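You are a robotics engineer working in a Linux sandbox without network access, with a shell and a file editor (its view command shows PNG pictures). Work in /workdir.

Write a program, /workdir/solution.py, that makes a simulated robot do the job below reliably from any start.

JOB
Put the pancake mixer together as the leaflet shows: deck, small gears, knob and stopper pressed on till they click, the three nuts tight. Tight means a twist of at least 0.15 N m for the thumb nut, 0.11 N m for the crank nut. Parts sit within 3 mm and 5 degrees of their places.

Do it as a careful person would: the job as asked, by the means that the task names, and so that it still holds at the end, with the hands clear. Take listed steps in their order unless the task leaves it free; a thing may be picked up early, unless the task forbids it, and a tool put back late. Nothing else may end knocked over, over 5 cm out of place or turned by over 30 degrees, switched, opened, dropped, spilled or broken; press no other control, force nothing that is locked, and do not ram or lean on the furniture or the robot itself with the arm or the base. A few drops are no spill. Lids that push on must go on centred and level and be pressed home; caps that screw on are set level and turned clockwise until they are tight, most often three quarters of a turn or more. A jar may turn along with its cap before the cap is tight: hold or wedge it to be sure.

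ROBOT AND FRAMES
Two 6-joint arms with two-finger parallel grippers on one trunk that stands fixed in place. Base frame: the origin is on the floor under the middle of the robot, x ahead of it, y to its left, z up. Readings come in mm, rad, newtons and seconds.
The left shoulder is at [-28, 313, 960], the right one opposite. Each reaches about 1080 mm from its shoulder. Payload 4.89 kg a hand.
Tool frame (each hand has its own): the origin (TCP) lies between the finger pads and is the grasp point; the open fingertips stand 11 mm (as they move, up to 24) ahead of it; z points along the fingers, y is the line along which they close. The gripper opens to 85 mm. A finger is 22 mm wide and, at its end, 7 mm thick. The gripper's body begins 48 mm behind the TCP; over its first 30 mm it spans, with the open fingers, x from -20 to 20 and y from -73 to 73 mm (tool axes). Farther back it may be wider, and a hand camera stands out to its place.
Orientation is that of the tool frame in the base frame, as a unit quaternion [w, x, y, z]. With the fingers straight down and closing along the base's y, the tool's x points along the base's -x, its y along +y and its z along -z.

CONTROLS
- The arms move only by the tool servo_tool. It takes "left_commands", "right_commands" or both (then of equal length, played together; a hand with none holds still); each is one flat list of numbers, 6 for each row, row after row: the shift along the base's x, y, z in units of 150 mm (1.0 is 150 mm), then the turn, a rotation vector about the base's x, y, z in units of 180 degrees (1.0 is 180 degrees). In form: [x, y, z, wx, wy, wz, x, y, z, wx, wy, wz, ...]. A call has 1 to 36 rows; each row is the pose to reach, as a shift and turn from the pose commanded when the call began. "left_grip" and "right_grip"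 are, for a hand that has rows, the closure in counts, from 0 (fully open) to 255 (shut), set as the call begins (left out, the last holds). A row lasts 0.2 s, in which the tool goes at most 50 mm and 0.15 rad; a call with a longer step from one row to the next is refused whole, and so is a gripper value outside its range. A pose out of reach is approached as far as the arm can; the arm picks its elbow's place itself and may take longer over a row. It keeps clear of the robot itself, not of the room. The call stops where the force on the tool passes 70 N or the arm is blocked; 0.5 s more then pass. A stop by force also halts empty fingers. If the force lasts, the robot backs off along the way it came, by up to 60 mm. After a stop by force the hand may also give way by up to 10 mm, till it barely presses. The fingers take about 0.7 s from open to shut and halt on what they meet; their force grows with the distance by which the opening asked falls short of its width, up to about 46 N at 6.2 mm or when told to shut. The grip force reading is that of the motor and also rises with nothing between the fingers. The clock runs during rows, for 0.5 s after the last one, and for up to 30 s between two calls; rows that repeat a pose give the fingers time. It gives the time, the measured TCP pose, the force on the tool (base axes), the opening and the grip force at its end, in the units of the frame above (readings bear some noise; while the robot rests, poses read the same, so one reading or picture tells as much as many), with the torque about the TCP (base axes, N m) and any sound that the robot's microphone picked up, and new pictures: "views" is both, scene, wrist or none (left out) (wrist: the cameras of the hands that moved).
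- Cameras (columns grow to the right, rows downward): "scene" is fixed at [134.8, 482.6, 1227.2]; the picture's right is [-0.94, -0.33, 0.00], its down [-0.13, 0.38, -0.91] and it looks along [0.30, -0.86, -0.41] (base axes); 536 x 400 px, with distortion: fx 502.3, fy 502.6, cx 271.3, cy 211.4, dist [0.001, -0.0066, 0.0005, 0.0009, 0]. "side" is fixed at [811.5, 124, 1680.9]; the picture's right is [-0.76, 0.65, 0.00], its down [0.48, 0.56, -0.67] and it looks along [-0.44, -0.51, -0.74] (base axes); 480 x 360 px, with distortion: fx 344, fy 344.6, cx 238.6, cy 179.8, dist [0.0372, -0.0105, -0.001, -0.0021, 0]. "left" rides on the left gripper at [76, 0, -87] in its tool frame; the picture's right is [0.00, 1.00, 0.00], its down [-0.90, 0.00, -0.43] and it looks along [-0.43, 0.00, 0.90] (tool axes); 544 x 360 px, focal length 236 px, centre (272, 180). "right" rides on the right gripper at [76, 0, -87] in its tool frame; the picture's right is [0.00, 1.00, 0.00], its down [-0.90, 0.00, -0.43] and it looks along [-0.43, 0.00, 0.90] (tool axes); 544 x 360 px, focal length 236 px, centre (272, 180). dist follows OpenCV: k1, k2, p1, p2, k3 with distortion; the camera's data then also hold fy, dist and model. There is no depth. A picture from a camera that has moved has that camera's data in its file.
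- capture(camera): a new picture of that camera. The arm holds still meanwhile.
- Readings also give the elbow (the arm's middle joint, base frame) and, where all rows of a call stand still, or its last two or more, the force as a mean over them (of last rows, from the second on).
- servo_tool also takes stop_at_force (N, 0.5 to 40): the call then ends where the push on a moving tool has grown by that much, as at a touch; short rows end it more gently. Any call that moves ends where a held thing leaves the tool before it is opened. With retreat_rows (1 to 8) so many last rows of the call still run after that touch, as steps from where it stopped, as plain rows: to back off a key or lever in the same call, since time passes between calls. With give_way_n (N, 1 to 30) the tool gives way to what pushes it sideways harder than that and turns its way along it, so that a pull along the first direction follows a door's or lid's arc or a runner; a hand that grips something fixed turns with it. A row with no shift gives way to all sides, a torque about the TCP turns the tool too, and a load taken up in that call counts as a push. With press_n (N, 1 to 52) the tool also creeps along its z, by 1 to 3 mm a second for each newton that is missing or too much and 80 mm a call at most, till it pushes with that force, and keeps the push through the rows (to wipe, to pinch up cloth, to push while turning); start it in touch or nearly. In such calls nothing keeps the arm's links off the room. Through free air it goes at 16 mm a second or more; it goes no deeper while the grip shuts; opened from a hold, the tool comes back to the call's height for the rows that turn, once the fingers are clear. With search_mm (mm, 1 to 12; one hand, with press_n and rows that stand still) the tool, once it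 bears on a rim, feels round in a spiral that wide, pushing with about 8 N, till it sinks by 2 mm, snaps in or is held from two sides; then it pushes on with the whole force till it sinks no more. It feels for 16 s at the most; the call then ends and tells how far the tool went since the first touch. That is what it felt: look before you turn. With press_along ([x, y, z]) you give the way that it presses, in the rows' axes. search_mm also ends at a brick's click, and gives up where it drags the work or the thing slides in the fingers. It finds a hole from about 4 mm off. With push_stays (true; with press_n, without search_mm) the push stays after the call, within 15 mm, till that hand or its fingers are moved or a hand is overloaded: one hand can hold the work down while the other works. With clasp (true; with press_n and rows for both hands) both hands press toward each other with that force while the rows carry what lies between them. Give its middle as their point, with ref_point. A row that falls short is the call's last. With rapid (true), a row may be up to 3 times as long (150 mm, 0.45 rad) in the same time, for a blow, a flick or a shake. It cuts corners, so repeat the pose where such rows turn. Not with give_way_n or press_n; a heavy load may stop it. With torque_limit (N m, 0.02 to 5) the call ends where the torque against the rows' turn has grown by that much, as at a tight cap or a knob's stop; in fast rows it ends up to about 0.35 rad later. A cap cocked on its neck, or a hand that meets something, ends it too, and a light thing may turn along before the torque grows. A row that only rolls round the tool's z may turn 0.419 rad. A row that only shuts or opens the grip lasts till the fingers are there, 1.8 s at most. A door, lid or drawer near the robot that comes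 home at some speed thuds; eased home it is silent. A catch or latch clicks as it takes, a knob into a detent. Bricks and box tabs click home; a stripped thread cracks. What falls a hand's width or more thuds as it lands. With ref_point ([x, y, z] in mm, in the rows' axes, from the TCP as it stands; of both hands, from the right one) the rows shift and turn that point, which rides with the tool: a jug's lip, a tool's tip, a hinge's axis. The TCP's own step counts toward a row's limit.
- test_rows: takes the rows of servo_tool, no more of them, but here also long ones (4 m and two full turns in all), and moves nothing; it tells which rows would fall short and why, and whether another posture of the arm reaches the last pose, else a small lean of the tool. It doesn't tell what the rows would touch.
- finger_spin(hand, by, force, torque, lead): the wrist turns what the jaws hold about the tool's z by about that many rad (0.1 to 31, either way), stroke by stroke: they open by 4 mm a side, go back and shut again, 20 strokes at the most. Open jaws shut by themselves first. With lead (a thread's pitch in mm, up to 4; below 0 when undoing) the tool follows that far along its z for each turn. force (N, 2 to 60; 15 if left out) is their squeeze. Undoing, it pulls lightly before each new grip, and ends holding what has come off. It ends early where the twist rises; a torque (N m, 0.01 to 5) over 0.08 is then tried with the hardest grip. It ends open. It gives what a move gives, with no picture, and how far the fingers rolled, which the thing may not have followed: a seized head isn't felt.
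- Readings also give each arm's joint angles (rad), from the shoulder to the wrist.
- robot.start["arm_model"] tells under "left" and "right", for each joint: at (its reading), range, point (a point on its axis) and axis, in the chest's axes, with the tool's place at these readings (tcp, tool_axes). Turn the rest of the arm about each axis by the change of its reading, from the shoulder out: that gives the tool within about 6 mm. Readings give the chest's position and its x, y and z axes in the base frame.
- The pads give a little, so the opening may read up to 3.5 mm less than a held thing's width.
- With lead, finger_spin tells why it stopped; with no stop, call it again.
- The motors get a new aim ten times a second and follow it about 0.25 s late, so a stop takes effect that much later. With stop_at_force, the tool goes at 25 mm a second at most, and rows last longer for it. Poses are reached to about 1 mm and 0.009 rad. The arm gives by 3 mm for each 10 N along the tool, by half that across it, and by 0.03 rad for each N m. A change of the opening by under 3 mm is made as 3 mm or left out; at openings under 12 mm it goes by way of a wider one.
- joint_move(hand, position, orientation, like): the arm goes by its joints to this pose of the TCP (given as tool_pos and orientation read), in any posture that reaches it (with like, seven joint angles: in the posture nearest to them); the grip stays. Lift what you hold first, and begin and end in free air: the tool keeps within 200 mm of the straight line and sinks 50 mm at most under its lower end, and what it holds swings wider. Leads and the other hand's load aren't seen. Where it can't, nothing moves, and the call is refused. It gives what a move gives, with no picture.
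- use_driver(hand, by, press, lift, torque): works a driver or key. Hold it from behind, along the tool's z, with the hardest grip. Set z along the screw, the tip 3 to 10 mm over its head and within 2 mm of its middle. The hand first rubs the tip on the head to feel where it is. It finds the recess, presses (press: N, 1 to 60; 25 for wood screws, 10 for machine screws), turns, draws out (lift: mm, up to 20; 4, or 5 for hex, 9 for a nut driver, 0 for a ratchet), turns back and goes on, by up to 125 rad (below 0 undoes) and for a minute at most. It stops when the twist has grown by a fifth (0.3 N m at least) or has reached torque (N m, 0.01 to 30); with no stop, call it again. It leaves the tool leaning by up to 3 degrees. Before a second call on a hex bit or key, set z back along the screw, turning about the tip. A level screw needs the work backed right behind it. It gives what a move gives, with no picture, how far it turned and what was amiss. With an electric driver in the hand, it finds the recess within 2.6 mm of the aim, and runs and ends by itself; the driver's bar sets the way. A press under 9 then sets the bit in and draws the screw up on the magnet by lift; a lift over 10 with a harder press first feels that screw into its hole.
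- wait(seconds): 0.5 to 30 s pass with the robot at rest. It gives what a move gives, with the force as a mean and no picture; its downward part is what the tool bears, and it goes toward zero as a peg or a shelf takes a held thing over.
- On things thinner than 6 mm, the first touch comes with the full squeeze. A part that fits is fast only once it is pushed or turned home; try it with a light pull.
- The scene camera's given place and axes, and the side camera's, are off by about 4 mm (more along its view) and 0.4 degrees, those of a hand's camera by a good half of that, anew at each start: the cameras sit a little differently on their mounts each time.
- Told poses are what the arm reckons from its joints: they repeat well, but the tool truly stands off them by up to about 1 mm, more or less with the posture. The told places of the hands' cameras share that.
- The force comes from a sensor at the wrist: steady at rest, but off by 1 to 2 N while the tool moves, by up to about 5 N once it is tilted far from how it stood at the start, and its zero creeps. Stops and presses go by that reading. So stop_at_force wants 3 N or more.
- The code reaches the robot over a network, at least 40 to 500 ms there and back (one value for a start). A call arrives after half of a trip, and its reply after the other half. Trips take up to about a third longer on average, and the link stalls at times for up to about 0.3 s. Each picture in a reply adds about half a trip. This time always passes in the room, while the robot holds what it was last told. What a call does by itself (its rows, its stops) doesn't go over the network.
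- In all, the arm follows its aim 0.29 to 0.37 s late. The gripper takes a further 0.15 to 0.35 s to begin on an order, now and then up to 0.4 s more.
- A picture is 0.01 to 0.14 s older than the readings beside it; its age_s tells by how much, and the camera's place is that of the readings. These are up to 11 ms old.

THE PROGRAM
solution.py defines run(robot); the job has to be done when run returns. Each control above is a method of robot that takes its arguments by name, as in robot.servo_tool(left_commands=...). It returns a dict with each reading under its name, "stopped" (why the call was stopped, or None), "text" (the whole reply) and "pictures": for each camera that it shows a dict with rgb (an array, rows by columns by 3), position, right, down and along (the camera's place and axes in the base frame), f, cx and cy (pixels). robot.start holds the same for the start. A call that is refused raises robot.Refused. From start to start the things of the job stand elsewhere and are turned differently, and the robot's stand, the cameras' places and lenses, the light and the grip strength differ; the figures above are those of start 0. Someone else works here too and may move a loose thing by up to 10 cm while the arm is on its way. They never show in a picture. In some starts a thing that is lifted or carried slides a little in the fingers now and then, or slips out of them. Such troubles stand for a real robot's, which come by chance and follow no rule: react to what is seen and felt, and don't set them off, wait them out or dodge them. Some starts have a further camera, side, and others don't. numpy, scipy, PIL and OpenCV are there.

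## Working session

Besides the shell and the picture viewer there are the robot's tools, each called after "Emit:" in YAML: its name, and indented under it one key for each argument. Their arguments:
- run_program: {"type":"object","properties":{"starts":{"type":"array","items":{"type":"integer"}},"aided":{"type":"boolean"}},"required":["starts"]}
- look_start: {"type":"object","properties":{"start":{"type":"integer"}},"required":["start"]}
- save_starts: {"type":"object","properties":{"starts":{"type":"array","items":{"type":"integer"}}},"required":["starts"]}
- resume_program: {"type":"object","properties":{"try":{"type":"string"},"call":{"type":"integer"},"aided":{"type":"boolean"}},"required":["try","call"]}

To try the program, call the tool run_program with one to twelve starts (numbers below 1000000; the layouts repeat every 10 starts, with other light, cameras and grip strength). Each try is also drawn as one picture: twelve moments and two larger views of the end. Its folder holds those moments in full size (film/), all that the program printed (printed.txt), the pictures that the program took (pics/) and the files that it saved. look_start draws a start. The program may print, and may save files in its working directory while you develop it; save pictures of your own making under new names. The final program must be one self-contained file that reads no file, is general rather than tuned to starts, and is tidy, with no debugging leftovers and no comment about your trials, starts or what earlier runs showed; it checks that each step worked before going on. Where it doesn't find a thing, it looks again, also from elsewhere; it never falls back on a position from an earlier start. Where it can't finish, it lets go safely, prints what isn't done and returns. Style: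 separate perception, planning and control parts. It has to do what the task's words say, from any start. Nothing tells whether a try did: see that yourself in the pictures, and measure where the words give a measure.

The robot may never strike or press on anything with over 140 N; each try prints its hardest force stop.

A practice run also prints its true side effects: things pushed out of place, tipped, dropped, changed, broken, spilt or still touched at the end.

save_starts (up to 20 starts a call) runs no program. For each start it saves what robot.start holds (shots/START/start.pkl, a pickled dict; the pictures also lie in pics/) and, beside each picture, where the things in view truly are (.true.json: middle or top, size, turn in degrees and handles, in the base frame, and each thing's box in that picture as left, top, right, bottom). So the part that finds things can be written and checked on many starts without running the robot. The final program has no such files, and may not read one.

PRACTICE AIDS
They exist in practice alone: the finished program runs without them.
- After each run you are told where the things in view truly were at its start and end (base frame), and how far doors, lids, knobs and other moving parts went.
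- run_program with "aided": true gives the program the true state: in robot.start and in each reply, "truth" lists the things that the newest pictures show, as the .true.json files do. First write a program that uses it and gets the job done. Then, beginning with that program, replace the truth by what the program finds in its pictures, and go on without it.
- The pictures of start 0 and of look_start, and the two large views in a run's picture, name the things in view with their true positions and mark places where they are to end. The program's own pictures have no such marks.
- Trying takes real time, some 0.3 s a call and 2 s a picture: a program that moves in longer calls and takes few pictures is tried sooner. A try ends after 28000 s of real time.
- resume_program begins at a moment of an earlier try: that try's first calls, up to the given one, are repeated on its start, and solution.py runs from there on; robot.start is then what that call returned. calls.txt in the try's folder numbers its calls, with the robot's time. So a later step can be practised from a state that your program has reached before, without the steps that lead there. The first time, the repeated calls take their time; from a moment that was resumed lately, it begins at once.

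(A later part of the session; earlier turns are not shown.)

```bash
cd /workdir; cat src/70_job.py src/64_hand.py
```

```text
# ======================================================================================
# The job
# ======================================================================================


class Job:
    """Works through the steps. `begun` holds the parts that are on the mixer, `secured` the steps that clicked or are tight."""
    GOES = 10

    def __init__(self, robot):
        self.arm, self.scene = Arm(robot), Scene()
        self.planner = Planner(self.arm.kinematics, self.scene)
        self.grasps, self.lookout = GraspPlanner(self.planner), Lookout(self.arm, self.planner)
        self.hand = Hand(self.lookout)
        self.begun, self.secured, self.done = {}, set(), []

    def seat(self, step):
        return self.scene.of(step.on, True)[0].pose @ step.seat

    def goals(self, step):
        """The poses in which the part may sit. The deck is put on with its studs roughly along the row of boards."""
        goals = [self.seat(step) @ level((0, 0, 0), yaw) for yaw in step.yaws]
        if step.kind is DECK:
            goals = [goal for goal in goals if abs(wrap(yaw_of(goal) - yaw_of(self.scene.row), np.pi)) < rad(35)]
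        return goals

    def view_seat(self, step):
        """Looks at the mixer where the part goes."""
        focus = apply(self.seat(step), (0, 0, min(step.kind.shape.core[2], step.entry + 4)))
        views = self.lookout.view_assembly(focus)
        if step.on is CRANK:
            self.lookout.find_on_seat(self.scene.of(CRANK, True)[0], views)
        return views

    def plan_fitting(self, thing, step):
        """How to take the part straight to its seat, or None if it first has to be stood up within easy reach."""
        transfer = None
        if tilt_of(thing.pose) < rad(1) or step.kind in (DECK, COVER):
            transfer = self.grasps.transfer(thing, fitting_grasps(step.kind), self.goals(step))
        if transfer is None and step.kind is BEATER:
            transfer = self.grasps.transfer(thing, all_grasps(BEATER), [shifted(goal, 7 * EZ) for goal in self.goals(step)])
            if transfer:
                transfer.goal = shifted(transfer.goal, -7 * EZ)
        return transfer

    def plan_shifting(self, thing, step):
        """How to stand the part up on a board, or failing that, how to lay it down where the hand has room."""
        standing = [] if thing.kind is BEATER else self.grasps.standing_places(thing)
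        if thing.shape.period > 1:
            standing = [goal for goal in standing
                        if self.grasps.transfer(thing, fitting_grasps(thing.kind), self.goals(step), goal)]
        for goals in (standing, self.grasps.lying_places(thing)):
            transfer = self.grasps.transfer(thing, all_grasps(thing.kind), goals) if goals else None
            if transfer:
                return transfer
        raise Trouble(f"there is no room to take hold of the {thing.kind.name}")

    def bring(self, thing, transfer, step):
        """Takes the part to just above its seat; returns the seat as it is seen from there."""
        hand, lookout = self.hand, self.lookout
        turned = inverse(self.seat(step)) @ transfer.goal
        hand.take(thing, transfer)
        top = max(other.pose[2, 3] + other.shape.height for other in self.scene.assembly())
        views, slide = list(lookout.assembly_views), 0.0
        for move, height in ((hand.carry, top + 14 + hand.load.slack - self.seat(step)[2, 3]), (hand.sink, step.entry + 6)):
            move(shifted(self.seat(step) @ turned, height * EZ))
            views.append(lookout.look())
            slide += hand.follow_slide(views[-1])
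            if slide > 4 and step.kind is not BEATER:
                raise Trouble(f"the {step.kind.name} has slid in the fingers")
            if step.kind is not DECK and not lookout.follow_assembly(views, [hand.thing]):
                lookout.assembly_views = []
                raise Trouble("the mixer is no longer where it was seen")
        return self.seat(step) @ turned

    def fix(self, placed, step):
        """Lowers the held part into its seat, presses or screws it home, and lets go."""
        hand, arm = self.hand, self.arm
        arm.sounds.clear()
        self.lookout.assembly_views = []
        hand.lower_into(placed, step)
        if hand.screw(step) if step.twist else arm.clicked():
            self.secured.add(step)
        height = max(hand.height_over(placed), 0)
        self.begun[step] = hand.let_go(fitted=True)
        self.begun[step].pose = shifted(placed, height * EZ)

    def finish(self, step):
        """Has another go at a part that is on its seat but not home."""
        thing, seat = self.begun[step], self.seat(step)
        if step.clicks and (thing.pose - seat)[2, 3] < step.caught:
            self.arm.sounds.clear()
            self.lookout.assembly_views = []
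            self.hand.push(thing, self.grasps.pushing_pose(thing), (25, 38, 52))
            if self.arm.clicked() or (thing.pose - seat)[2, 3] < 0.8:
                self.secured.add(step)
            return
        transfer = self.grasps.transfer(thing, fitting_grasps(step.kind), [])
        if transfer is None:
            raise Trouble(f"there is no room to take hold of the {step.kind.name} again")
        self.hand.take(thing, transfer)
        del self.begun[step]
        self.fix(min(self.goals(step), key=lambda goal: np.linalg.norm(turn_between(goal, thing.pose))), step)

    def check(self, step):
        """Looks at the part on the mixer; returns whether it is home. One that is off its seat counts as loose again."""
        thing = self.begun[step]
        views = self.lookout.views_around(thing.place, 220, 3) if step.kind is DECK else self.view_seat(step)
        there = self.lookout.find_on_seat(thing, views)
        off = inverse(self.seat(step)) @ thing.pose
        aside, height = np.hypot(*off[:2, 3]), off[2, 3]
        askew = min(abs(wrap(yaw_of(off) - yaw)) for yaw in step.yaws) if len(step.yaws) < 3 else 0.0
        if not there or aside > 5 or tilt_of(off) > rad(15):
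            thing.fitted = False
            del self.begun[step]
            self.secured.discard(step)
            return False
        if step.clicks or step.twist:
            home = step in self.secured and height < 2.5
        else:
            home = height < 2.2 and tilt_of(off) < rad(8 if step.kind is CRANK else 4.5) and askew < rad(3.5)
        if home and step.kind is DECK:
            thing.pose = levelled(thing, self.seat(step)[2, 3]).pose
            self.scene.of(BOWL)[0].pose[:2, 3] = thing.pose[:2, 3]
            self.lookout.assembly_views = views
        return home

    def advance(self, step):
        """One go at a step; returns whether it is done."""
        if step in self.begun:
            self.finish(step)
            return self.check(step)
        if not self.lookout.assembly_views or step.on is CRANK:
            self.view_seat(step)
        near = self.seat(step)[:3, 3] if self.hand.last_held is None else self.hand.last_held
        thing = self.lookout.locate(step.kind, near)
        transfer = self.plan_fitting(thing, step)
        if transfer is None:
            transfer = self.plan_shifting(thing, step)
            self.hand.take(thing, transfer)
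            self.hand.put_down(transfer.goal)
            return False
        self.fix(self.bring(thing, transfer, step), step)
        return self.check(step)

    def do(self, step):
        goes = self.GOES
        while goes > 0:
            goes -= 1
            try:
                if self.advance(step):
                    self.done.append(step)
                    print(f"The {step.kind.name} is in place.")
                    return
            except Trouble as trouble:
                print(f"Trying again: {trouble}.")
                self.hand.put_back()
                goes -= 3 * isinstance(trouble, Lost)
        raise Trouble(f"the {step.kind.name} could not be fitted")

    def run(self):
        try:
            self.scene.idle_arm = self.arm.park_left()
            self.lookout.take_stock()
            for step in STEPS:
                self.do(step)
            print("The mixer is put together.")
        except Trouble as trouble:
            print(f"Giving up: {trouble}. Not done:", ", ".join(step.kind.name for step in STEPS if step not in self.done))
        with contextlib.suppress(Trouble):
            self.arm.move(self.planner.raised(self.arm.tool, TABLE + 300))


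def run(robot):
    Job(robot).run()

# ======================================================================================
# Control: handling the parts
# ======================================================================================

TOUCH, STROKE = 5.0, 5.6


def peck_offsets(spacing, reach):
    """Places on a honeycomb around the origin, nearest first."""
    cells = grid(np.arange(-4, 5), np.arange(-4, 5)) @ np.array([(1, 0, 0), (0.5, 0.866, 0)]) * spacing
    radii = np.linalg.norm(cells, axis=1).round(2)
    return [cells[i] for i in np.lexsort((np.arctan2(cells[:, 1], cells[:, 0]), radii)) if radii[i] <= reach]


class Hand:
    """Takes, carries, lowers, presses and turns parts."""

    def __init__(self, lookout):
        self.lookout, self.arm, self.scene = lookout, lookout.arm, lookout.scene
        self.load, self.taken_from, self.last_held = None, None, None

    @property
    def thing(self):
        return self.load.at(self.arm.tool)

    def back_off(self):
        """Draws the fingers back, and lifts them till they are clear of everything however far they open."""
        tool = self.arm.tool @ pose((0, 0, -APPROACH))
        self.arm.move(tool)
        for lift in range(0, 100, 10):
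            if self.lookout.planner.room(shifted(tool, lift * EZ), np.linspace(0, OPEN, 5)) > 8:
                break
        if lift:
            self.arm.move(shifted(tool, lift * EZ))

    def take(self, thing, transfer):
        """Closes the fingers on a part; it is not lifted yet."""
        arm, load = self.arm, transfer.load
        tool = thing.pose @ inverse(load.held)
        self.lookout.travel(tool @ pose((0, 0, -APPROACH)), grip=transfer.opening)
        if not self.lookout.is_still_there(thing):
            raise Trouble(f"the {thing.kind.name} is no longer where it was seen")
        blocked = arm.feel(tool @ pose((0, 0, -6)), 6, pace=5) or arm.feel(tool, 6, pace=2)
        if blocked and np.linalg.norm((arm.tool - tool)[:3, 3]) > 2.5:
            self.back_off()
            raise Trouble(f"the fingers met something beside the {thing.kind.name}")
        arm.grip(0)
        if abs(arm.opening - load.band.width) > 4.5:
            arm.grip(transfer.opening)
            self.back_off()
            raise Trouble(f"the fingers did not get hold of the {thing.kind.name}")
        load.centre_on(inverse(arm.tool) @ thing.pose)
        self.lookout.look_in_hand(load)
        self.load, self.taken_from = load, thing.pose
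        self.scene.things.remove(thing)

    def check_hold(self):
        self.last_held = self.thing.place
        if self.arm.opening < self.load.band.width - 5:
            name, self.load = self.load.kind.name, None
            raise Trouble(f"the {name} has slipped out of the fingers")

    def carry(self, placed):
        """Brings the part to a pose."""
        try:
            if np.linalg.norm((self.thing.pose - self.taken_from)[:3, 3]) < 5:
                self.arm.move(shifted(self.arm.tool, LIFT * EZ))
            self.lookout.travel(placed @ inverse(self.load.held), self.load)
        finally:
            self.check_hold()

    def sink(self, placed):
        """Brings the part down to a pose, slowly and straight."""
        met = self.arm.feel(placed @ inverse(self.load.held), TOUCH + 1, pace=5)
        self.check_hold()
        if met:
            raise Trouble(f"the {self.load.kind.name} met something on its way down")

    def follow_slide(self, view):
        """Puts the part's pose in the hand right if the view shows that it has slid; returns by how much."""
        load, held = self.load, slid_pose(self.load, view)
        skin = load.kind.shape.skin
        slide = np.linalg.norm(apply(held, skin) - apply(load.held, skin), axis=1).mean()
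        if slide < 1.4:
            return 0.0
        load.held = held
        return slide

    def let_go(self, fitted=False):
        """Opens the fingers and draws them back; returns the part, which is in the scene again."""
        thing, width = self.thing, self.load.band.width
        thing.fitted, self.load = fitted, None
        self.scene.things.append(thing)
        self.arm.grip(width + 9)
        self.back_off()
        return thing

    def put_down(self, placed):
        self.carry(shifted(placed, LIFT * EZ))
        self.follow_slide(self.lookout.look())
        tool = placed @ inverse(self.load.held)
        self.arm.move(shifted(tool, LIFT * EZ))
        if not self.arm.feel(shifted(tool, 6 * EZ), TOUCH, pace=5):
            self.arm.feel(shifted(tool, -10 * EZ), TOUCH, pace=1.5)
        self.check_hold()
        return self.let_go()

    def put_back(self):
        """Frees the hand: the part goes back to where it was taken from, or else straight down."""
        for _ in range(3):
            with contextlib.suppress(Trouble):
                if self.load:
                    self.arm.move(shifted(self.arm.tool, 25 * EZ))
                    self.follow_slide(self.lookout.look())
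                    self.put_down(self.taken_from)
        if self.load:
            self.arm.feel(shifted(self.arm.tool, (TABLE - self.arm.tool[2, 3]) * EZ), TOUCH)
            self.let_go()

    def height_over(self, placed):
        return (self.thing.pose - placed)[:3, 3] @ placed[:3, 2]

    def press(self, forces, enough):
        """Presses down with each force in turn till that is enough, and then takes the load off."""
        for force in forces:
            if not enough():
                self.arm.stay(5, press_n=force)
        self.arm.ease()

    def lower_into(self, placed, step):
        """Lowers the part and presses it in. Where it misses its hole or peg, places all around are tried."""
        arm, up = self.arm, placed[:3, 2]
        above, square = self.height_over(placed), angle(self.load.held[:3, 2], -EZ) < rad(10)

        def is_caught():
            return self.height_over(placed) < step.caught

        def is_home():
            return arm.clicked() if step.clicks else self.height_over(placed) < 1.5

        for offset in peck_offsets(0.8, 2.5):
            aim = shifted(placed, offset) @ inverse(self.load.held)
            if offset.any():
                arm.move(shifted(arm.tool, (above - self.height_over(placed)) * up))
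            arm.move(shifted(aim, above * up))
            if above < 20 or not arm.feel(shifted(aim, 14 * up), TOUCH, pace=4):
                arm.feel(shifted(aim, -2.5 * up), TOUCH, pace=1.5)
            if square and not is_caught():
                self.press([7], is_caught)
            self.check_hold()
            above = self.height_over(placed) + 2.5
            if is_caught():
                if square and step.forces:
                    self.press(step.forces, is_home)
                return
        arm.move(shifted(arm.tool, (step.entry + 10 - self.height_over(placed)) * up))
        raise Trouble(f"the {step.kind.name} did not find its seat")

    def push(self, thing, tool, forces):
        """Presses on a part with the shut fingertips, till it clicks or the forces are through."""
        self.lookout.travel(tool @ pose((0, 0, -25)), grip=0)
        if self.arm.feel(tool @ pose((0, 0, 8)), TOUCH):
            self.press(forces, self.arm.clicked)
        self.back_off()

    def regrip(self, roll, opening):
        """Lets go of the nut, rolls the hand back, and grips again so that it pushes to neither side.

        Returns the force and the twist that the wrist reads with nothing in the fingers.
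        """
        arm = self.arm
        arm.grip(self.load.band.width + 9)
        arm.roll(roll - arm.kinematics.roll(arm.tool))
        force, twist = arm.force, arm.twist
        arm.stay(2)
        force, twist = (force + arm.force) / 2, (twist + arm.twist) / 2
        arm.grip(opening)
        arm.ease(force)
        return force, twist

    def screw(self, step):
        """Runs the nut down its thread and tightens it; returns whether the twist was reached."""
        arm, light = self.arm, self.load.band.width - 2.7
        self.regrip(-STROKE / 2, 0)
        seated = arm.roll(STROKE, torque_limit=0.07, press_n=4)
        self.regrip((np.pi - STROKE) / 2, 0)
        for _ in range(11):
            if not seated:
                self.regrip(-STROKE / 2, light)
                seated = arm.roll(STROKE, -0.9 * EZ, torque_limit=0.07)
        free, idle = self.regrip(-STROKE / 2, 0)
        twists = [0.0]
        while len(twists) < 60:
            arm.roll(0.12 if twists[-1] < 0.1 else 0.06, COMPLIANCE * (arm.force - free) * (0.7, 0.7, 0), 0.06, press_n=10)
            twists.append(arm.twist - idle)
            if np.mean(twists[-2:]) > step.twist:
                arm.ease(free)
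                return True
        return False
```

```bash
cd /workdir; cat src/60_arm.py src/62_eyes.py; cat dev/trace.py
```

```text
# ======================================================================================
# Control: the arm
# ======================================================================================

COMPLIANCE = np.array([0.15, 0.15, 0.3])


def pose_in(reading, side):
    w, x, y, z = reading[side + "_orientation"]
    return pose(reading[side + "_tool_pos"], Rotation.from_quat([x, y, z, w]).as_matrix())


def rows_from(origin, tools):
    return [float(value) for tool in tools
            for value in np.r_[(tool[:3, 3] - origin[:3, 3]) / 150, turn_between(origin, tool) / np.pi]]


def counts_for(opening):
    return int(np.interp(opening, (0, 8.4, 18.4, 24.8, 32.4, 45.2, 54.8, 72.4, 85), (255, 230, 200, 180, 160, 120, 90, 40, 0)))


class Arm:
    """Moves the right hand, and keeps its newest readings and what the microphone has heard."""

    def __init__(self, robot):
        self.robot, self.reading, self.sounds = robot, robot.start, []
        self.kinematics, self.camera = Kinematics(robot.start), HandCamera()

    @property
    def tool(self):
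        return pose_in(self.reading, "right")

    @property
    def opening(self):
        return self.reading["right_opening"]

    @property
    def force(self):
        return np.array(self.reading["right_force"])

    @property
    def twist(self):
        return self.reading["right_torque"][2]

    def clicked(self):
        return any(word in sound for sound in self.sounds for word in ("snap", "click"))

    def servo(self, rows, grip=None, **options):
        """One call of the servo; returns why it stopped early, if it did."""
        if grip is not None:
            options["right_grip"] = counts_for(grip)
        try:
            self.reading = self.robot.servo_tool(right_commands=rows, **options)
        except self.robot.Refused as refusal:
            raise Trouble(f"the robot refused a move: {refusal}") from refusal
        self.sounds += [line for line in self.reading["text"].splitlines() if "heard" in line]
        return self.reading["stopped"]

    def stay(self, rows=1, **options):
        return self.servo([0.0] * 6 * rows, **options)

    def grip(self, opening):
        self.stay(grip=opening)

    def follow(self, legs, **options):
        """Plays the legs of a route, with a short rest at each corner; returns why it stopped early, if it did."""
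        tools = [tool for leg in legs for tool in leg + leg[-1:] * 2][:-1]
        while tools:
            origin = self.tool
            turns = np.cumsum([np.linalg.norm(turn_between(a, b)) for a, b in zip([origin] + tools, tools)])
            count = min(36, int(np.sum(turns < 2.9)))
            stopped = self.servo(rows_from(origin, tools[:count]), **options)
            if stopped:
                return stopped
            if np.linalg.norm(self.tool[:3, 3] - tools[count - 1][:3, 3]) > 6:
                return "the hand fell short of its aim"
            tools = tools[count:]
        return None

    def move(self, goal, **options):
        return self.follow([self.kinematics.path(self.tool, goal)], **options)

    def feel(self, goal, force, pace=2.5):
        """Goes slowly to the goal, by `pace` in each row; returns whether it met something on the way."""
        origin = self.tool
        count = int(np.clip(np.linalg.norm((goal - origin)[:3, 3]) / pace + 1, 1, 35))
        rows = np.outer(np.minimum(np.arange(1, count + 2) / count, 1), rows_from(origin, [goal]))
        return bool(self.servo(rows.ravel().tolist(), stop_at_force=force))

    def ease(self, free=0.0):
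        """Gives way till the force is back at what it reads when the hand is free."""
        self.servo([*(COMPLIANCE * (self.force - free) / 150), 0.0, 0.0, 0.0])

    def roll(self, by, shift=np.zeros(3), pace=0.4, **options):
        """Turns the hand clockwise as seen from above."""
        count = int(abs(by) / pace) + 1
        return self.servo(np.outer(np.arange(1, count + 1) / count, np.r_[shift / 150, -by / np.pi * EZ]).ravel().tolist(), **options)

    def look(self):
        self.stay(views="wrist")
        return self.camera.view(self.reading["pictures"]["right"], self.tool, self.opening)

    def park_left(self):
        """Takes the left hand out of the way; returns points along that arm."""
        origin = pose_in(self.reading, "left")
        above = shifted(origin, max(TABLE + 380 - origin[2, 3], 0) * EZ)
        aside = pose((380, 560, TABLE + 440), origin[:3, :3])
        tools = [shifted(a, share * (b - a)[:3, 3]) for a, b, count in ((origin, above, 5), (above, aside, 26))
                 for share in np.arange(1, count + 1) / count]
        self.reading = self.robot.servo_tool(left_commands=rows_from(origin, tools))
        hand = pose_in(self.reading, "left")
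        joints = [hand[:3, 3], apply(hand, (0, 0, -280)), np.array(self.reading["left_elbow"])]
        return np.vstack([np.linspace(a, b, 5) for a, b in zip(joints, joints[1:])])

# ======================================================================================
# Control: looking around
# ======================================================================================

SURE, LIKELY, POSSIBLE = 0.75, 0.58, 0.4


class Lookout:
    """Takes the camera to where it sees well, and keeps the scene up to date."""

    def __init__(self, arm, planner):
        self.arm, self.planner, self.scene = arm, planner, planner.scene
        self.white, self.backdrop, self.assembly_views = None, None, []

    def travel(self, goal, load=None, grip=None):
        """Goes to a pose by a clear route."""
        openings = [self.arm.opening] + ([grip] if grip is not None and abs(grip - self.arm.opening) > 3 else [])
        legs = self.planner.route(self.arm.tool, goal, openings, load)
        stopped = self.arm.follow(legs, grip=grip) if legs else None
        if stopped:
            raise Trouble(f"a move was cut short: {stopped}")

    def look(self):
        view = self.arm.look()
        return self.backdrop.mark(paint(view, self.white)) if self.backdrop else view

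    def views_around(self, target, distance, count, **how):
        views = []
        for tool in self.planner.viewpoints(self.arm.camera.mount, self.arm.tool, target, distance, count, **how):
            with contextlib.suppress(Trouble):
                self.travel(tool, grip=OPEN)
                views.append(self.look())
        return views

    def overview(self, place, spread=60):
        """Four views of the surroundings of a place."""
        corners = [np.r_[place[:2], TABLE + 15] + self.scene.row[:3, :2] @ corner * spread
                   for corner in ((-1, -1), (-1, 1), (1, 1), (1, -1))]
        views = [view for corner in corners for view in self.views_around(corner, 290, 1)]
        return views if len(views) > 1 else self.survey()

    def sweep(self, radius, lean, roll, bearings):
        """Views from high up, on an arc around the arm's shoulder."""
        kinematics, views = self.arm.kinematics, []
        for bearing in rad(bearings):
            position = np.r_[(kinematics.base + radius * heading(bearing))[:2], TABLE + 390]
            self.travel(kinematics.tool(position, np.sin(lean) * heading(bearing) - np.cos(lean) * EZ, roll), grip=OPEN)
            views.append(self.look())
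        return views

    def survey(self):
        return self.sweep(400, 0.0, -0.3, (-50, -15, 20, 55)) + self.sweep(620, 0.25, -0.2, (55, 33, 11, -11, -33))

    def find_furniture(self):
        """Finds the boards, the bowl and the leaflet."""
        arm, scene = self.arm, self.scene
        arm.move(self.planner.raised(arm.tool, TABLE + 390), grip=OPEN)
        views = self.survey()
        self.white = white_of(views)
        boards = find_boards([paint(view, self.white) for view in views])
        if len(boards) < 2:
            views += [paint(view, self.white) for view in self.sweep(520, 0.5, -0.2, (-65, -35, -5, 25, 55))]
            boards = find_boards(views)
        if len(boards) < 2:
            raise Trouble("the two boards were not found")
        bowl = find_bowl(views, boards)
        bowl.fitted = True
        scene.things = boards + [bowl]
        scene.row = row_frame(boards, bowl, arm.kinematics.base)
        scene.leaflet = find_leaflet(views, scene.row)
        self.backdrop = Backdrop(views, scene.row, scene.leaflet)
        return [self.backdrop.mark(view) for view in views]

    def calibrate(self, views):
        """Finds the deck, and from views of it how the camera sits on the hand."""
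        camera = self.arm.camera
        for _ in range(4):
            decks = self.candidates(DECK, views, self.scene.row[:3, 3], 700)
            if not decks:
                views = [view for board in self.scene.of(BOARD) for view in self.overview(board.place)]
                continue
            views = self.views_around(decks[0][0].place, 250, 7, leans=(0, 0.45))
            deck, merit = recognise(DECK, decks[0][0].place, views, self.scene.things, self.floors())
            if merit > LIKELY and len(views) > 4:
                deck = camera.calibrate(deck, views)
                qualities = [edge_quality(deck, [view]) for view in views]
                if min(qualities) > 0.55 * max(qualities):
                    self.scene.things.append(deck)
                    return views
            camera.mount = NOMINAL_MOUNT
            views = self.overview(decks[0][0].place)
        raise Trouble("the deck was not found")

    def take_stock(self):
        """Finds all that is on the table. A part that does not show now is sought again when its turn comes."""
        scene = self.scene
        views = self.find_furniture()
        views += self.calibrate(views)
        for view in views:
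            view.camera = view.tool @ self.arm.camera.mount
        for board in sorted(scene.of(BOARD), key=lambda board: np.linalg.norm(board.place - self.arm.tool[:3, 3])):
            views += self.overview(board.place)
        for board in scene.of(BOARD):
            board.pose = refine(board, views, reaches=(3, 2), prior=UPRIGHT).pose
        scene.leaflet = refine_leaflet(scene.leaflet, views)
        scene.things += find_cups(views, scene.of(BOARD))
        for kind in LARGEST_FIRST[1:]:
            for _ in range(kind.count):
                scene.things += [thing for thing, merit in self.candidates(kind, views, scene.row[:3, 3], 700)[:1]]
        scene.unexplored = 0.0

    def floors(self):
        """The heights on which a loose part may stand."""
        tops = ((DECK, 12), (COVER, 24.7))
        return [TABLE, BOARD_TOP] + [thing.pose[2, 3] + top for kind, top in tops for thing in self.scene.of(kind, True)]

    def candidates(self, kind, views, around, reach, known=None):
        """The finds of such a part within reach of a place that are not yet known, each with its merit, best first."""
        known, finds = self.scene.things if known is None else known, []
        if len(views) < 2:
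            return finds
        sheet = top_view(3 if reach > 150 else 2, around, (reach + 60, reach + 60))
        cells = sheet.everywhere()
        allowed = self.scene.may_hold_parts(cells) & (np.linalg.norm(cells[..., :2] - around[:2], axis=-1) < reach)
        floors = self.floors()
        for place in likely_places(kind, views, known, sheet, allowed, [TABLE + 5] + floors[2:], 5):
            if all(other.distance(place) > 2 for other in known if other.kind not in (BOARD, BOWL)):
                finds.append(recognise(kind, place, views, known, floors))
                if finds[-1][1] > SURE:
                    break
        return sorted((find for find in finds if find[1] > POSSIBLE), key=lambda find: -find[1])

    def inspect(self, thing):
        """Takes a close look at a loose part and puts its pose right; returns whether it is there."""
        scene = self.scene
        for _ in range(3):
            views = self.views_around(thing.place, 150 + 1.1 * thing.shape.radius, 3, skip=[thing])
            if len(views) > 1 and is_missing(thing, views[-1:], scene.but(thing)):
                views = views[-1:] + self.views_around(thing.place, 250, 2, skip=[thing])
            self.track_neighbours(thing, views)
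            found, merit = recognise(thing.kind, thing.place, views, scene.but(thing), self.floors())
            if merit < LIKELY:
                nearby = self.candidates(thing.kind, views, thing.place, 130, scene.but(thing))
                found, merit = max(nearby + [(found, merit)], key=lambda find: find[1])
            if merit < POSSIBLE:
                return False
            moved, thing.pose = np.linalg.norm(found.place - thing.place), found.pose
            if moved < 25:
                return True
        return False

    def track_neighbours(self, thing, views):
        """Follows up loose parts near this one that are no longer where they were."""
        for other in self.scene.but(thing):
            known = self.scene.but(other)
            loose = other.kind in LARGEST_FIRST and not other.fitted
            if loose and np.linalg.norm(other.place - thing.place) < 200 and is_missing(other, views, known):
                for found, merit in self.candidates(other.kind, views, other.place, 130, known)[:1]:
                    other.pose = found.pose if merit > LIKELY else other.pose

    def locate(self, kind, near):
        """A loose part of the kind with a good pose. It is sought where it was seen, near a place, then everywhere."""
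        scene = self.scene
        for thing in sorted(scene.of(kind, False), key=lambda thing: np.linalg.norm(thing.place - near)):
            if self.inspect(thing):
                return thing
            scene.things.remove(thing)
            near = thing.place
        views = []
        for place, reach in ((near, 220), *((board.place, 300) for board in scene.of(BOARD)), (None, 750)):
            views += self.survey() if place is None else self.overview(place, 80)
            for thing, _ in self.candidates(kind, views, scene.row[:3, 3] if place is None else place, reach)[:3]:
                scene.things.append(thing)
                if self.inspect(thing):
                    return thing
                scene.things.remove(thing)
        raise Lost(f"no {kind.name} was found")

    def is_still_there(self, thing):
        view, known = self.look(), self.scene.but(thing)
        others = [other for other in known if other.kind is not BOARD and other.distance(thing.place) < 90]
        again = refine(thing, [view], others, prior=stiffness(np.eye(3), (3, 3, 0.1), (0.002, 0.002, 0.05)))
        return (not is_missing(thing, [view], known) and np.linalg.norm(again.place - thing.place) < 2.5
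                and edge_quality(again, [view], others) > 0.12)

    def base(self):
        """The thing by whose edges the mixer's place is known."""
        return (self.scene.of(DECK, True) or self.scene.of(BOWL))[0]

    def mixer(self):
        """All that is fitted together, as one thing at the pose of its base."""
        base = self.base()
        parts = [thing for thing in self.scene.assembly() if thing.kind not in (BOWL, DECK)]
        return Thing(replace(base.kind, shape=Compound([base] + parts, (base.kind, STOPPER, COVER))), base.pose)

    def follow_assembly(self, views, screens=(), turns=()):
        """Moves the mixer to where the views show it; returns whether the newest of them shows it well.

        With turns it is sought farther off, and turned by each of them as well.
        """
        mixer = self.mixer()
        starts = [mixer]
        if len(turns):
            rough = refine(mixer, views, screens, (12, 8, 5), SLIDING).pose
            turned = [Thing(mixer.kind, rough @ level((0, 0, 0), yaw)) for yaw in turns]
            starts += sorted(turned, key=lambda thing: -edge_quality(thing, views, screens))[:2]
        fits = [refine(start, views, screens, (4, 3, 2), SLIDING) for start in starts]
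        found = max(fits, key=lambda fit: edge_quality(fit, views, screens))
        fine = edge_quality(found, views[-1:], screens) > 0.22
        if fine:
            self.scene.move_assembly(self.base(), found.pose)
        return fine

    def view_assembly(self, focus):
        """Views of the mixer around a point on it, by which its place is put right."""
        scene = self.scene
        for _ in range(3):
            base, bowl = self.base(), scene.of(BOWL)[0]
            on_base = apply(inverse(base.pose), focus)
            views = self.views_around(focus, 200, 3, skip=[bowl])
            if len(views) > 1 and self.follow_assembly(views, turns=rad(np.arange(-15, 16, 3))):
                self.assembly_views = views
                return views
            views = self.overview(bowl.place)
            shift = (find_bowl(views, scene.of(BOARD)).place - bowl.place) * (1, 1, 0)
            scene.move_assembly(base, shifted(base.pose, shift))
            self.follow_assembly(views, turns=rad(np.arange(0, 360, 3)))
            focus = apply(base.pose, on_base)
        raise Trouble("the mixer was not found")

    def find_on_seat(self, thing, views):
        """Puts the pose of a part right that was left on the mixer; returns whether it is there."""
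        others = [other for other in self.scene.assembly() if other is not thing and other.kind is not BOWL]
        prior = stiffness(np.eye(3), (3, 3, 5), (0.08, 0.08, 0.3))
        fits = [with_best_phase(Thing(thing.kind, shifted(thing.pose, up * EZ)), views, others, reaches=(4, 3, 2), prior=prior)
                for up in (0, 4, -4)]
        best = max(fits, key=lambda fit: edge_quality(fit, views, others))
        there = edge_quality(best, views, others) > 0.22
        if there:
            thing.pose = best.pose
        return there

    def look_in_hand(self, load):
        """Puts the pose of a part right that has just been gripped, and notes how it looks."""
        view = self.look()
        prior = stiffness(view.tool[:3, :3], (0.3, 0.1, 0.1), (0.002, 0.003, 0.02))
        found = refine(load.at(view.tool), [view], (), (4, 3, 2), prior, load.pinched)
        load.held, load.tracing = inverse(view.tool) @ found.pose, Tracing(found, view)


import pickle,time,sys,traceback
np.set_printoptions(precision=1,suppress=True,linewidth=220)
TN={'bowl':'mixer bowl','deck':'gear deck','stopper':'filler stopper','beater':'wire beater','large gear':'large gear wheel','cover':'gear cover','knob':'crank knob'}
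LOG=[];JOB=[];NC=[0];TAG=['']
def say(*a): print('[%4.0f #%d]'%(JOB[0].arm.reading['time_s'],NC[0]),*a,flush=True)
def cmp(t):
    c=apply(t.pose,t.shape.middle);tr=[u for u in JOB[0].arm.reading.get('truth') or LAST[0] if u['name']==TN.get(t.kind.name,t.kind.name)]
    s='%s %s tilt %.1f yaw %.1f'%(t.kind.name,c,np.degrees(tilt_of(t.pose)),np.degrees(yaw_of(t.pose)))
    if tr: u=min(tr,key=lambda u:np.linalg.norm(c-u['centre']));s+=' | true %+.1f %+.1f %+.1f tilt %d yaw %d'%(*(u['centre']-c),u['tilt'],u['yaw'])
    return s
LAST=[[]]
def wrap_(cls,name,after=None,before=None):
    f=getattr(cls,name)
    def g(self,*a,**k):
        old=TAG[0]
        if cls is not Arm: TAG[0]=name if name not in('look','travel') else old
        if before: before(self,*a,**k)
        try: r=f(self,*a,**k)
        finally: TAG[0]=old
        if after: after(self,r,*a,**k)
        return r
    setattr(cls,name,g)
def a_servo(self,r,rows,grip=None,**o):
    NC[0]+=1;R=self.reading;LAST[0]=R.get('truth') or LAST[0]
    hs=[l for l in R['text'].splitlines() if 'heard' in l]
    if r or hs or 'press_n' in o or 'torque_limit' in o or grip==0:
        say('   ',TAG[0],{k:v for k,v in o.items() if k!='right_grip'},self.tool[:3,3],'roll %.2f'%self.kinematics.roll(self.tool),'F',self.force,'tq %.3f'%self.twist,'op',self.opening,(r or '')[:38],' '.join(hs)[:60])
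wrap_(Arm,'servo',a_servo)
def a_look(self,v):
    p=self.reading['pictures']['right'];j=JOB[0]
    LOG.append(dict(name=TAG[0],n=NC[0],png=cv2.imencode('.png',p['rgb'])[1],f=p['f'],cx=p['cx'],cy=p['cy'],tool=self.tool,opening=self.opening,mount=self.camera.mount,truth=self.reading.get('truth'),
      things=[(t.kind.name,t.pose.copy(),t.fitted) for t in j.scene.things],load=j.hand.load and (j.hand.load.kind.name,j.hand.load.held)))
wrap_(Arm,'look',a_look)
wrap_(Lookout,'take_stock',lambda s,r:say('stock',[(t.kind.name,round(np.degrees(tilt_of(t.pose)))) for t in s.scene.things[3:] if t.kind is not CUP],'mount',s.arm.camera.mount[:3,3]-NOMINAL_MOUNT[:3,3]))
wrap_(Lookout,'inspect',lambda s,r,t:say('inspect',r,cmp(t),'merits',np.array(MER[-4:])*100),lambda s,t:MER.clear())
MER=[];_rec=recognise
def recognise(*a):
    r=_rec(*a);MER.append(max(r[1],-1));return r
wrap_(Lookout,'is_still_there',lambda s,r,t:r or say('NOT THERE',cmp(t)))
wrap_(Lookout,'find_on_seat',lambda s,r,t,v:say('on seat',r,cmp(t),'q %.2f'%edge_quality(t,v,[o for o in s.scene.assembly() if o is not t and o.kind is not BOWL]),'in deck',apply(inverse(s.base().pose),t.pose[:3,3]),'%.1f'%np.degrees(yaw_of(inverse(s.base().pose)@t.pose))))
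B=[None]
def b_fa(s,*a,**k): B[0]=s.base().pose.copy()
wrap_(Lookout,'follow_assembly',lambda s,r,v,sc=(),**k:(not r or np.abs((s.base().pose-B[0])[:2]*(40,40,0,1)).max()>.5 or len(v)==3) and say('  assembly',r,len(v),'moved',np.round((s.base().pose-B[0])[:2,3],1).tolist(),'%.1f'%np.degrees(turn_between(B[0],s.base().pose)[2]),'q %.2f'%edge_quality(s.mixer(),v[-1:],sc),cmp(s.base()).split('|')[-1]),b_fa)
wrap_(Hand,'take',None,lambda s,t,tr:say('take',t.kind.name,'band',t.kind.bands.index(tr.load.band),'pitch %.0f'%np.degrees(angle(tr.load.held[:3,2],-EZ)),'off %.0f depth %.1f'%(apply(tr.load.held,tr.load.pinched)[0],fingertip(tr.load.band.width)-apply(tr.load.held,tr.load.pinched)[2]),'open',tr.opening,'goal',tr.goal[:3,3],'tilt %.0f'%np.degrees(tilt_of(tr.goal))))
P=[None]
wrap_(Hand,'follow_slide',lambda s,r,v:r>0 and say('  SLID %.1f'%r,cmp(s.thing)))
def b_li(s,placed,*a): P[0]=placed
wrap_(Hand,'lower_into',lambda s,r,placed,*a:say('  lowered',(s.thing.pose-placed)[:3,3]),b_li)
def a_feel(s,r,*a,**k):
    if TAG[0]=='lower_into' and r: say('      at',(JOB[0].hand.thing.pose-P[0])[:3,3])
wrap_(Arm,'feel',a_feel)
for n in('screw','push','put_down','press','regrip','carry','sink'): wrap_(Hand,n)
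for n in('view_assembly','locate','calibrate'): wrap_(Lookout,n)
wrap_(Job,'bring');wrap_(Job,'check',lambda s,r,st:say('CHECK',st.kind.name,r))
import io,glob,os
KINDS=[BOARD,CUP,BOWL,*LARGEST_FIRST]
class Pk(pickle.Pickler):
    def persistent_id(s,o):
        if isinstance(o,Kind): return ('k',KINDS.index(o))
        if isinstance(o,Step): return ('s',STEPS.index(o))
        if isinstance(o,Thing): return ('t',id(o),KINDS.index(o.kind),o.pose.tolist(),o.fitted)
class Un(pickle.Unpickler):
    seen={}
    def persistent_load(s,p):
        if p[0]=='k': return KINDS[p[1]]
        if p[0]=='s': return STEPS[p[1]]
        return s.seen.setdefault(p[1],Thing(KINDS[p[2]],np.array(p[3]),p[4]))
STATES={}
def b_adv(j,step):
    f=io.BytesIO();Pk(f).dump(dict(scene=vars(j.scene),mount=j.arm.camera.mount,begun=j.begun,secured=list(j.secured),done=j.done,last=j.hand.last_held,nc=NC[0]))
    STATES[round(j.arm.reading['time_s'],1)]=f.getvalue();say('ADVANCE',step.kind.name,'(resume call %d)'%(NC[0]+1))
wrap_(Job,'advance',None,b_adv)
RESUME=None
def run(robot):
    old=None
    if RESUME:
        old=pickle.load(open('/workdir/runs/%s/state.pkl'%RESUME,'rb'));robot.start.setdefault('arm_model',old['start']['arm_model'])
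    j=Job(robot);JOB.append(j)
    try:
        if old:
            t=min(old['states'],key=lambda t:abs(t-robot.start['time_s']));s=Un(io.BytesIO(old['states'][t])).load();print('resumed',t,robot.start['time_s'])
            vars(j.scene).update(s['scene']);j.arm.camera.mount=s['mount'];j.begun,j.secured,j.done,j.hand.last_held,NC[0]=s['begun'],set(s['secured']),s['done'],s['last'],s['nc']
            j.lookout.white=old['white'];j.lookout.backdrop=Backdrop.__new__(Backdrop);vars(j.lookout.backdrop).update(Un2(old['backdrop']))
            j.arm.park_left=lambda:j.scene.idle_arm;j.lookout.take_stock=lambda:None;do=j.do;j.do=lambda st:st in j.done or do(st)
        j.run()
    except Exception: traceback.print_exc(file=sys.stdout)
    finally:
        start=old['start'] if old else {a:b for a,b in robot.start.items() if a!='pictures'}
        pickle.dump(dict(log=LOG,row=j.scene.row,leaflet=j.scene.leaflet,white=j.lookout.white,start=start),open('log.pkl','wb'))
        pickle.dump(dict(states=STATES,start=start,white=j.lookout.white,backdrop=Pk2(vars(j.lookout.backdrop))),open('state.pkl','wb'))
def Pk2(d): return {k:('sheet',vars(v)) if isinstance(v,Sheet) else ('v',v) for k,v in d.items()}
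def Un2(d):
    o={}
    for k,(t,v) in d.items():
        if t=='sheet': s=Sheet.__new__(Sheet);vars(s).update(v);v=s
        o[k]=v
    return o
```

```bash
cd /workdir; ls runs/018_start31; grep -n -i "stop" runs/018_start31/calls.txt | head -5; head -5 runs/018_start31/calls.txt; tail -5 runs/018_start31/printed.txt | cut -c1-300; grep -n "ADVANCE\|Trying\|in place" runs/018_start31/printed.txt | cut -c1-150
```

```text
calls.txt
film
film.png
log.pkl
pics
printed.txt
solution.py
state.pkl
1 7.1 s servo_tool
2 9.1 s servo_tool
3 12.0 s servo_tool
4 13.3 s servo_tool
5 16.1 s servo_tool
[2419 #911] ADVANCE knob (resume call 912)
[2448 #917]   assembly True 3 moved [0.5, 0.2] -0.4 q 0.57  true -0.4 -0.1 +0.0 tilt 0 yaw 65
[2448 #917] on seat True crank arm [ 444.1 -525.   907. ] tilt 20.0 yaw 144.3 | true +0.9 +2.0 -5.0 tilt 2 yaw 142 q 0.34 in deck [ 2.7  4.3 49.6] 79.8
Trying again: no knob was found.
Giving up: the knob could not be fitted. Not done: knob
2:[ 121 #50] ADVANCE deck (resume call 51)
15:The deck is in place.
16:[ 256 #88] ADVANCE stopper (resume call 89)
28:The stopper is in place.
29:[ 335 #118] ADVANCE beater (resume call 119)
39:The beater is in place.
40:[ 415 #147] ADVANCE beater (resume call 148)
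50:The beater is in place.
51:[ 495 #176] ADVANCE small gear (resume call 177)
64:The small gear is in place.
65:[ 579 #208] ADVANCE small gear (resume call 209)
77:The small gear is in place.
78:[ 660 #238] ADVANCE large gear (resume call 239)
83:[ 714 #258] ADVANCE large gear (resume call 259)
93:The large gear is in place.
94:[ 793 #288] ADVANCE cover (resume call 289)
104:The cover is in place.
105:[ 874 #317] ADVANCE thumb nut (resume call 318)
129:The thumb nut is in place.
130:[1090 #401] ADVANCE thumb nut (resume call 402)
154:The thumb nut is in place.
155:[1298 #485] ADVANCE crank arm (resume call 486)
160:[1351 #505] ADVANCE crank arm (resume call 506)
170:The crank arm is in place.
171:[1440 #535] ADVANCE crank nut (resume call 536)
192:[1671 #606] ADVANCE crank nut (resume call 607)
266:[1896 #715] ADVANCE crank nut (resume call 716)
283:The crank nut is in place.
284:[2019 #767] ADVANCE knob (resume call 768)
291:[2102 #794] ADVANCE knob (resume call 795)
299:[2174 #820] ADVANCE knob (resume call 821)
314:[2275 #857] ADVANCE knob (resume call 858)
318:Trying again: no knob was found.
319:[2419 #911] ADVANCE knob (resume call 912)
322:Trying again: no knob was found.
```

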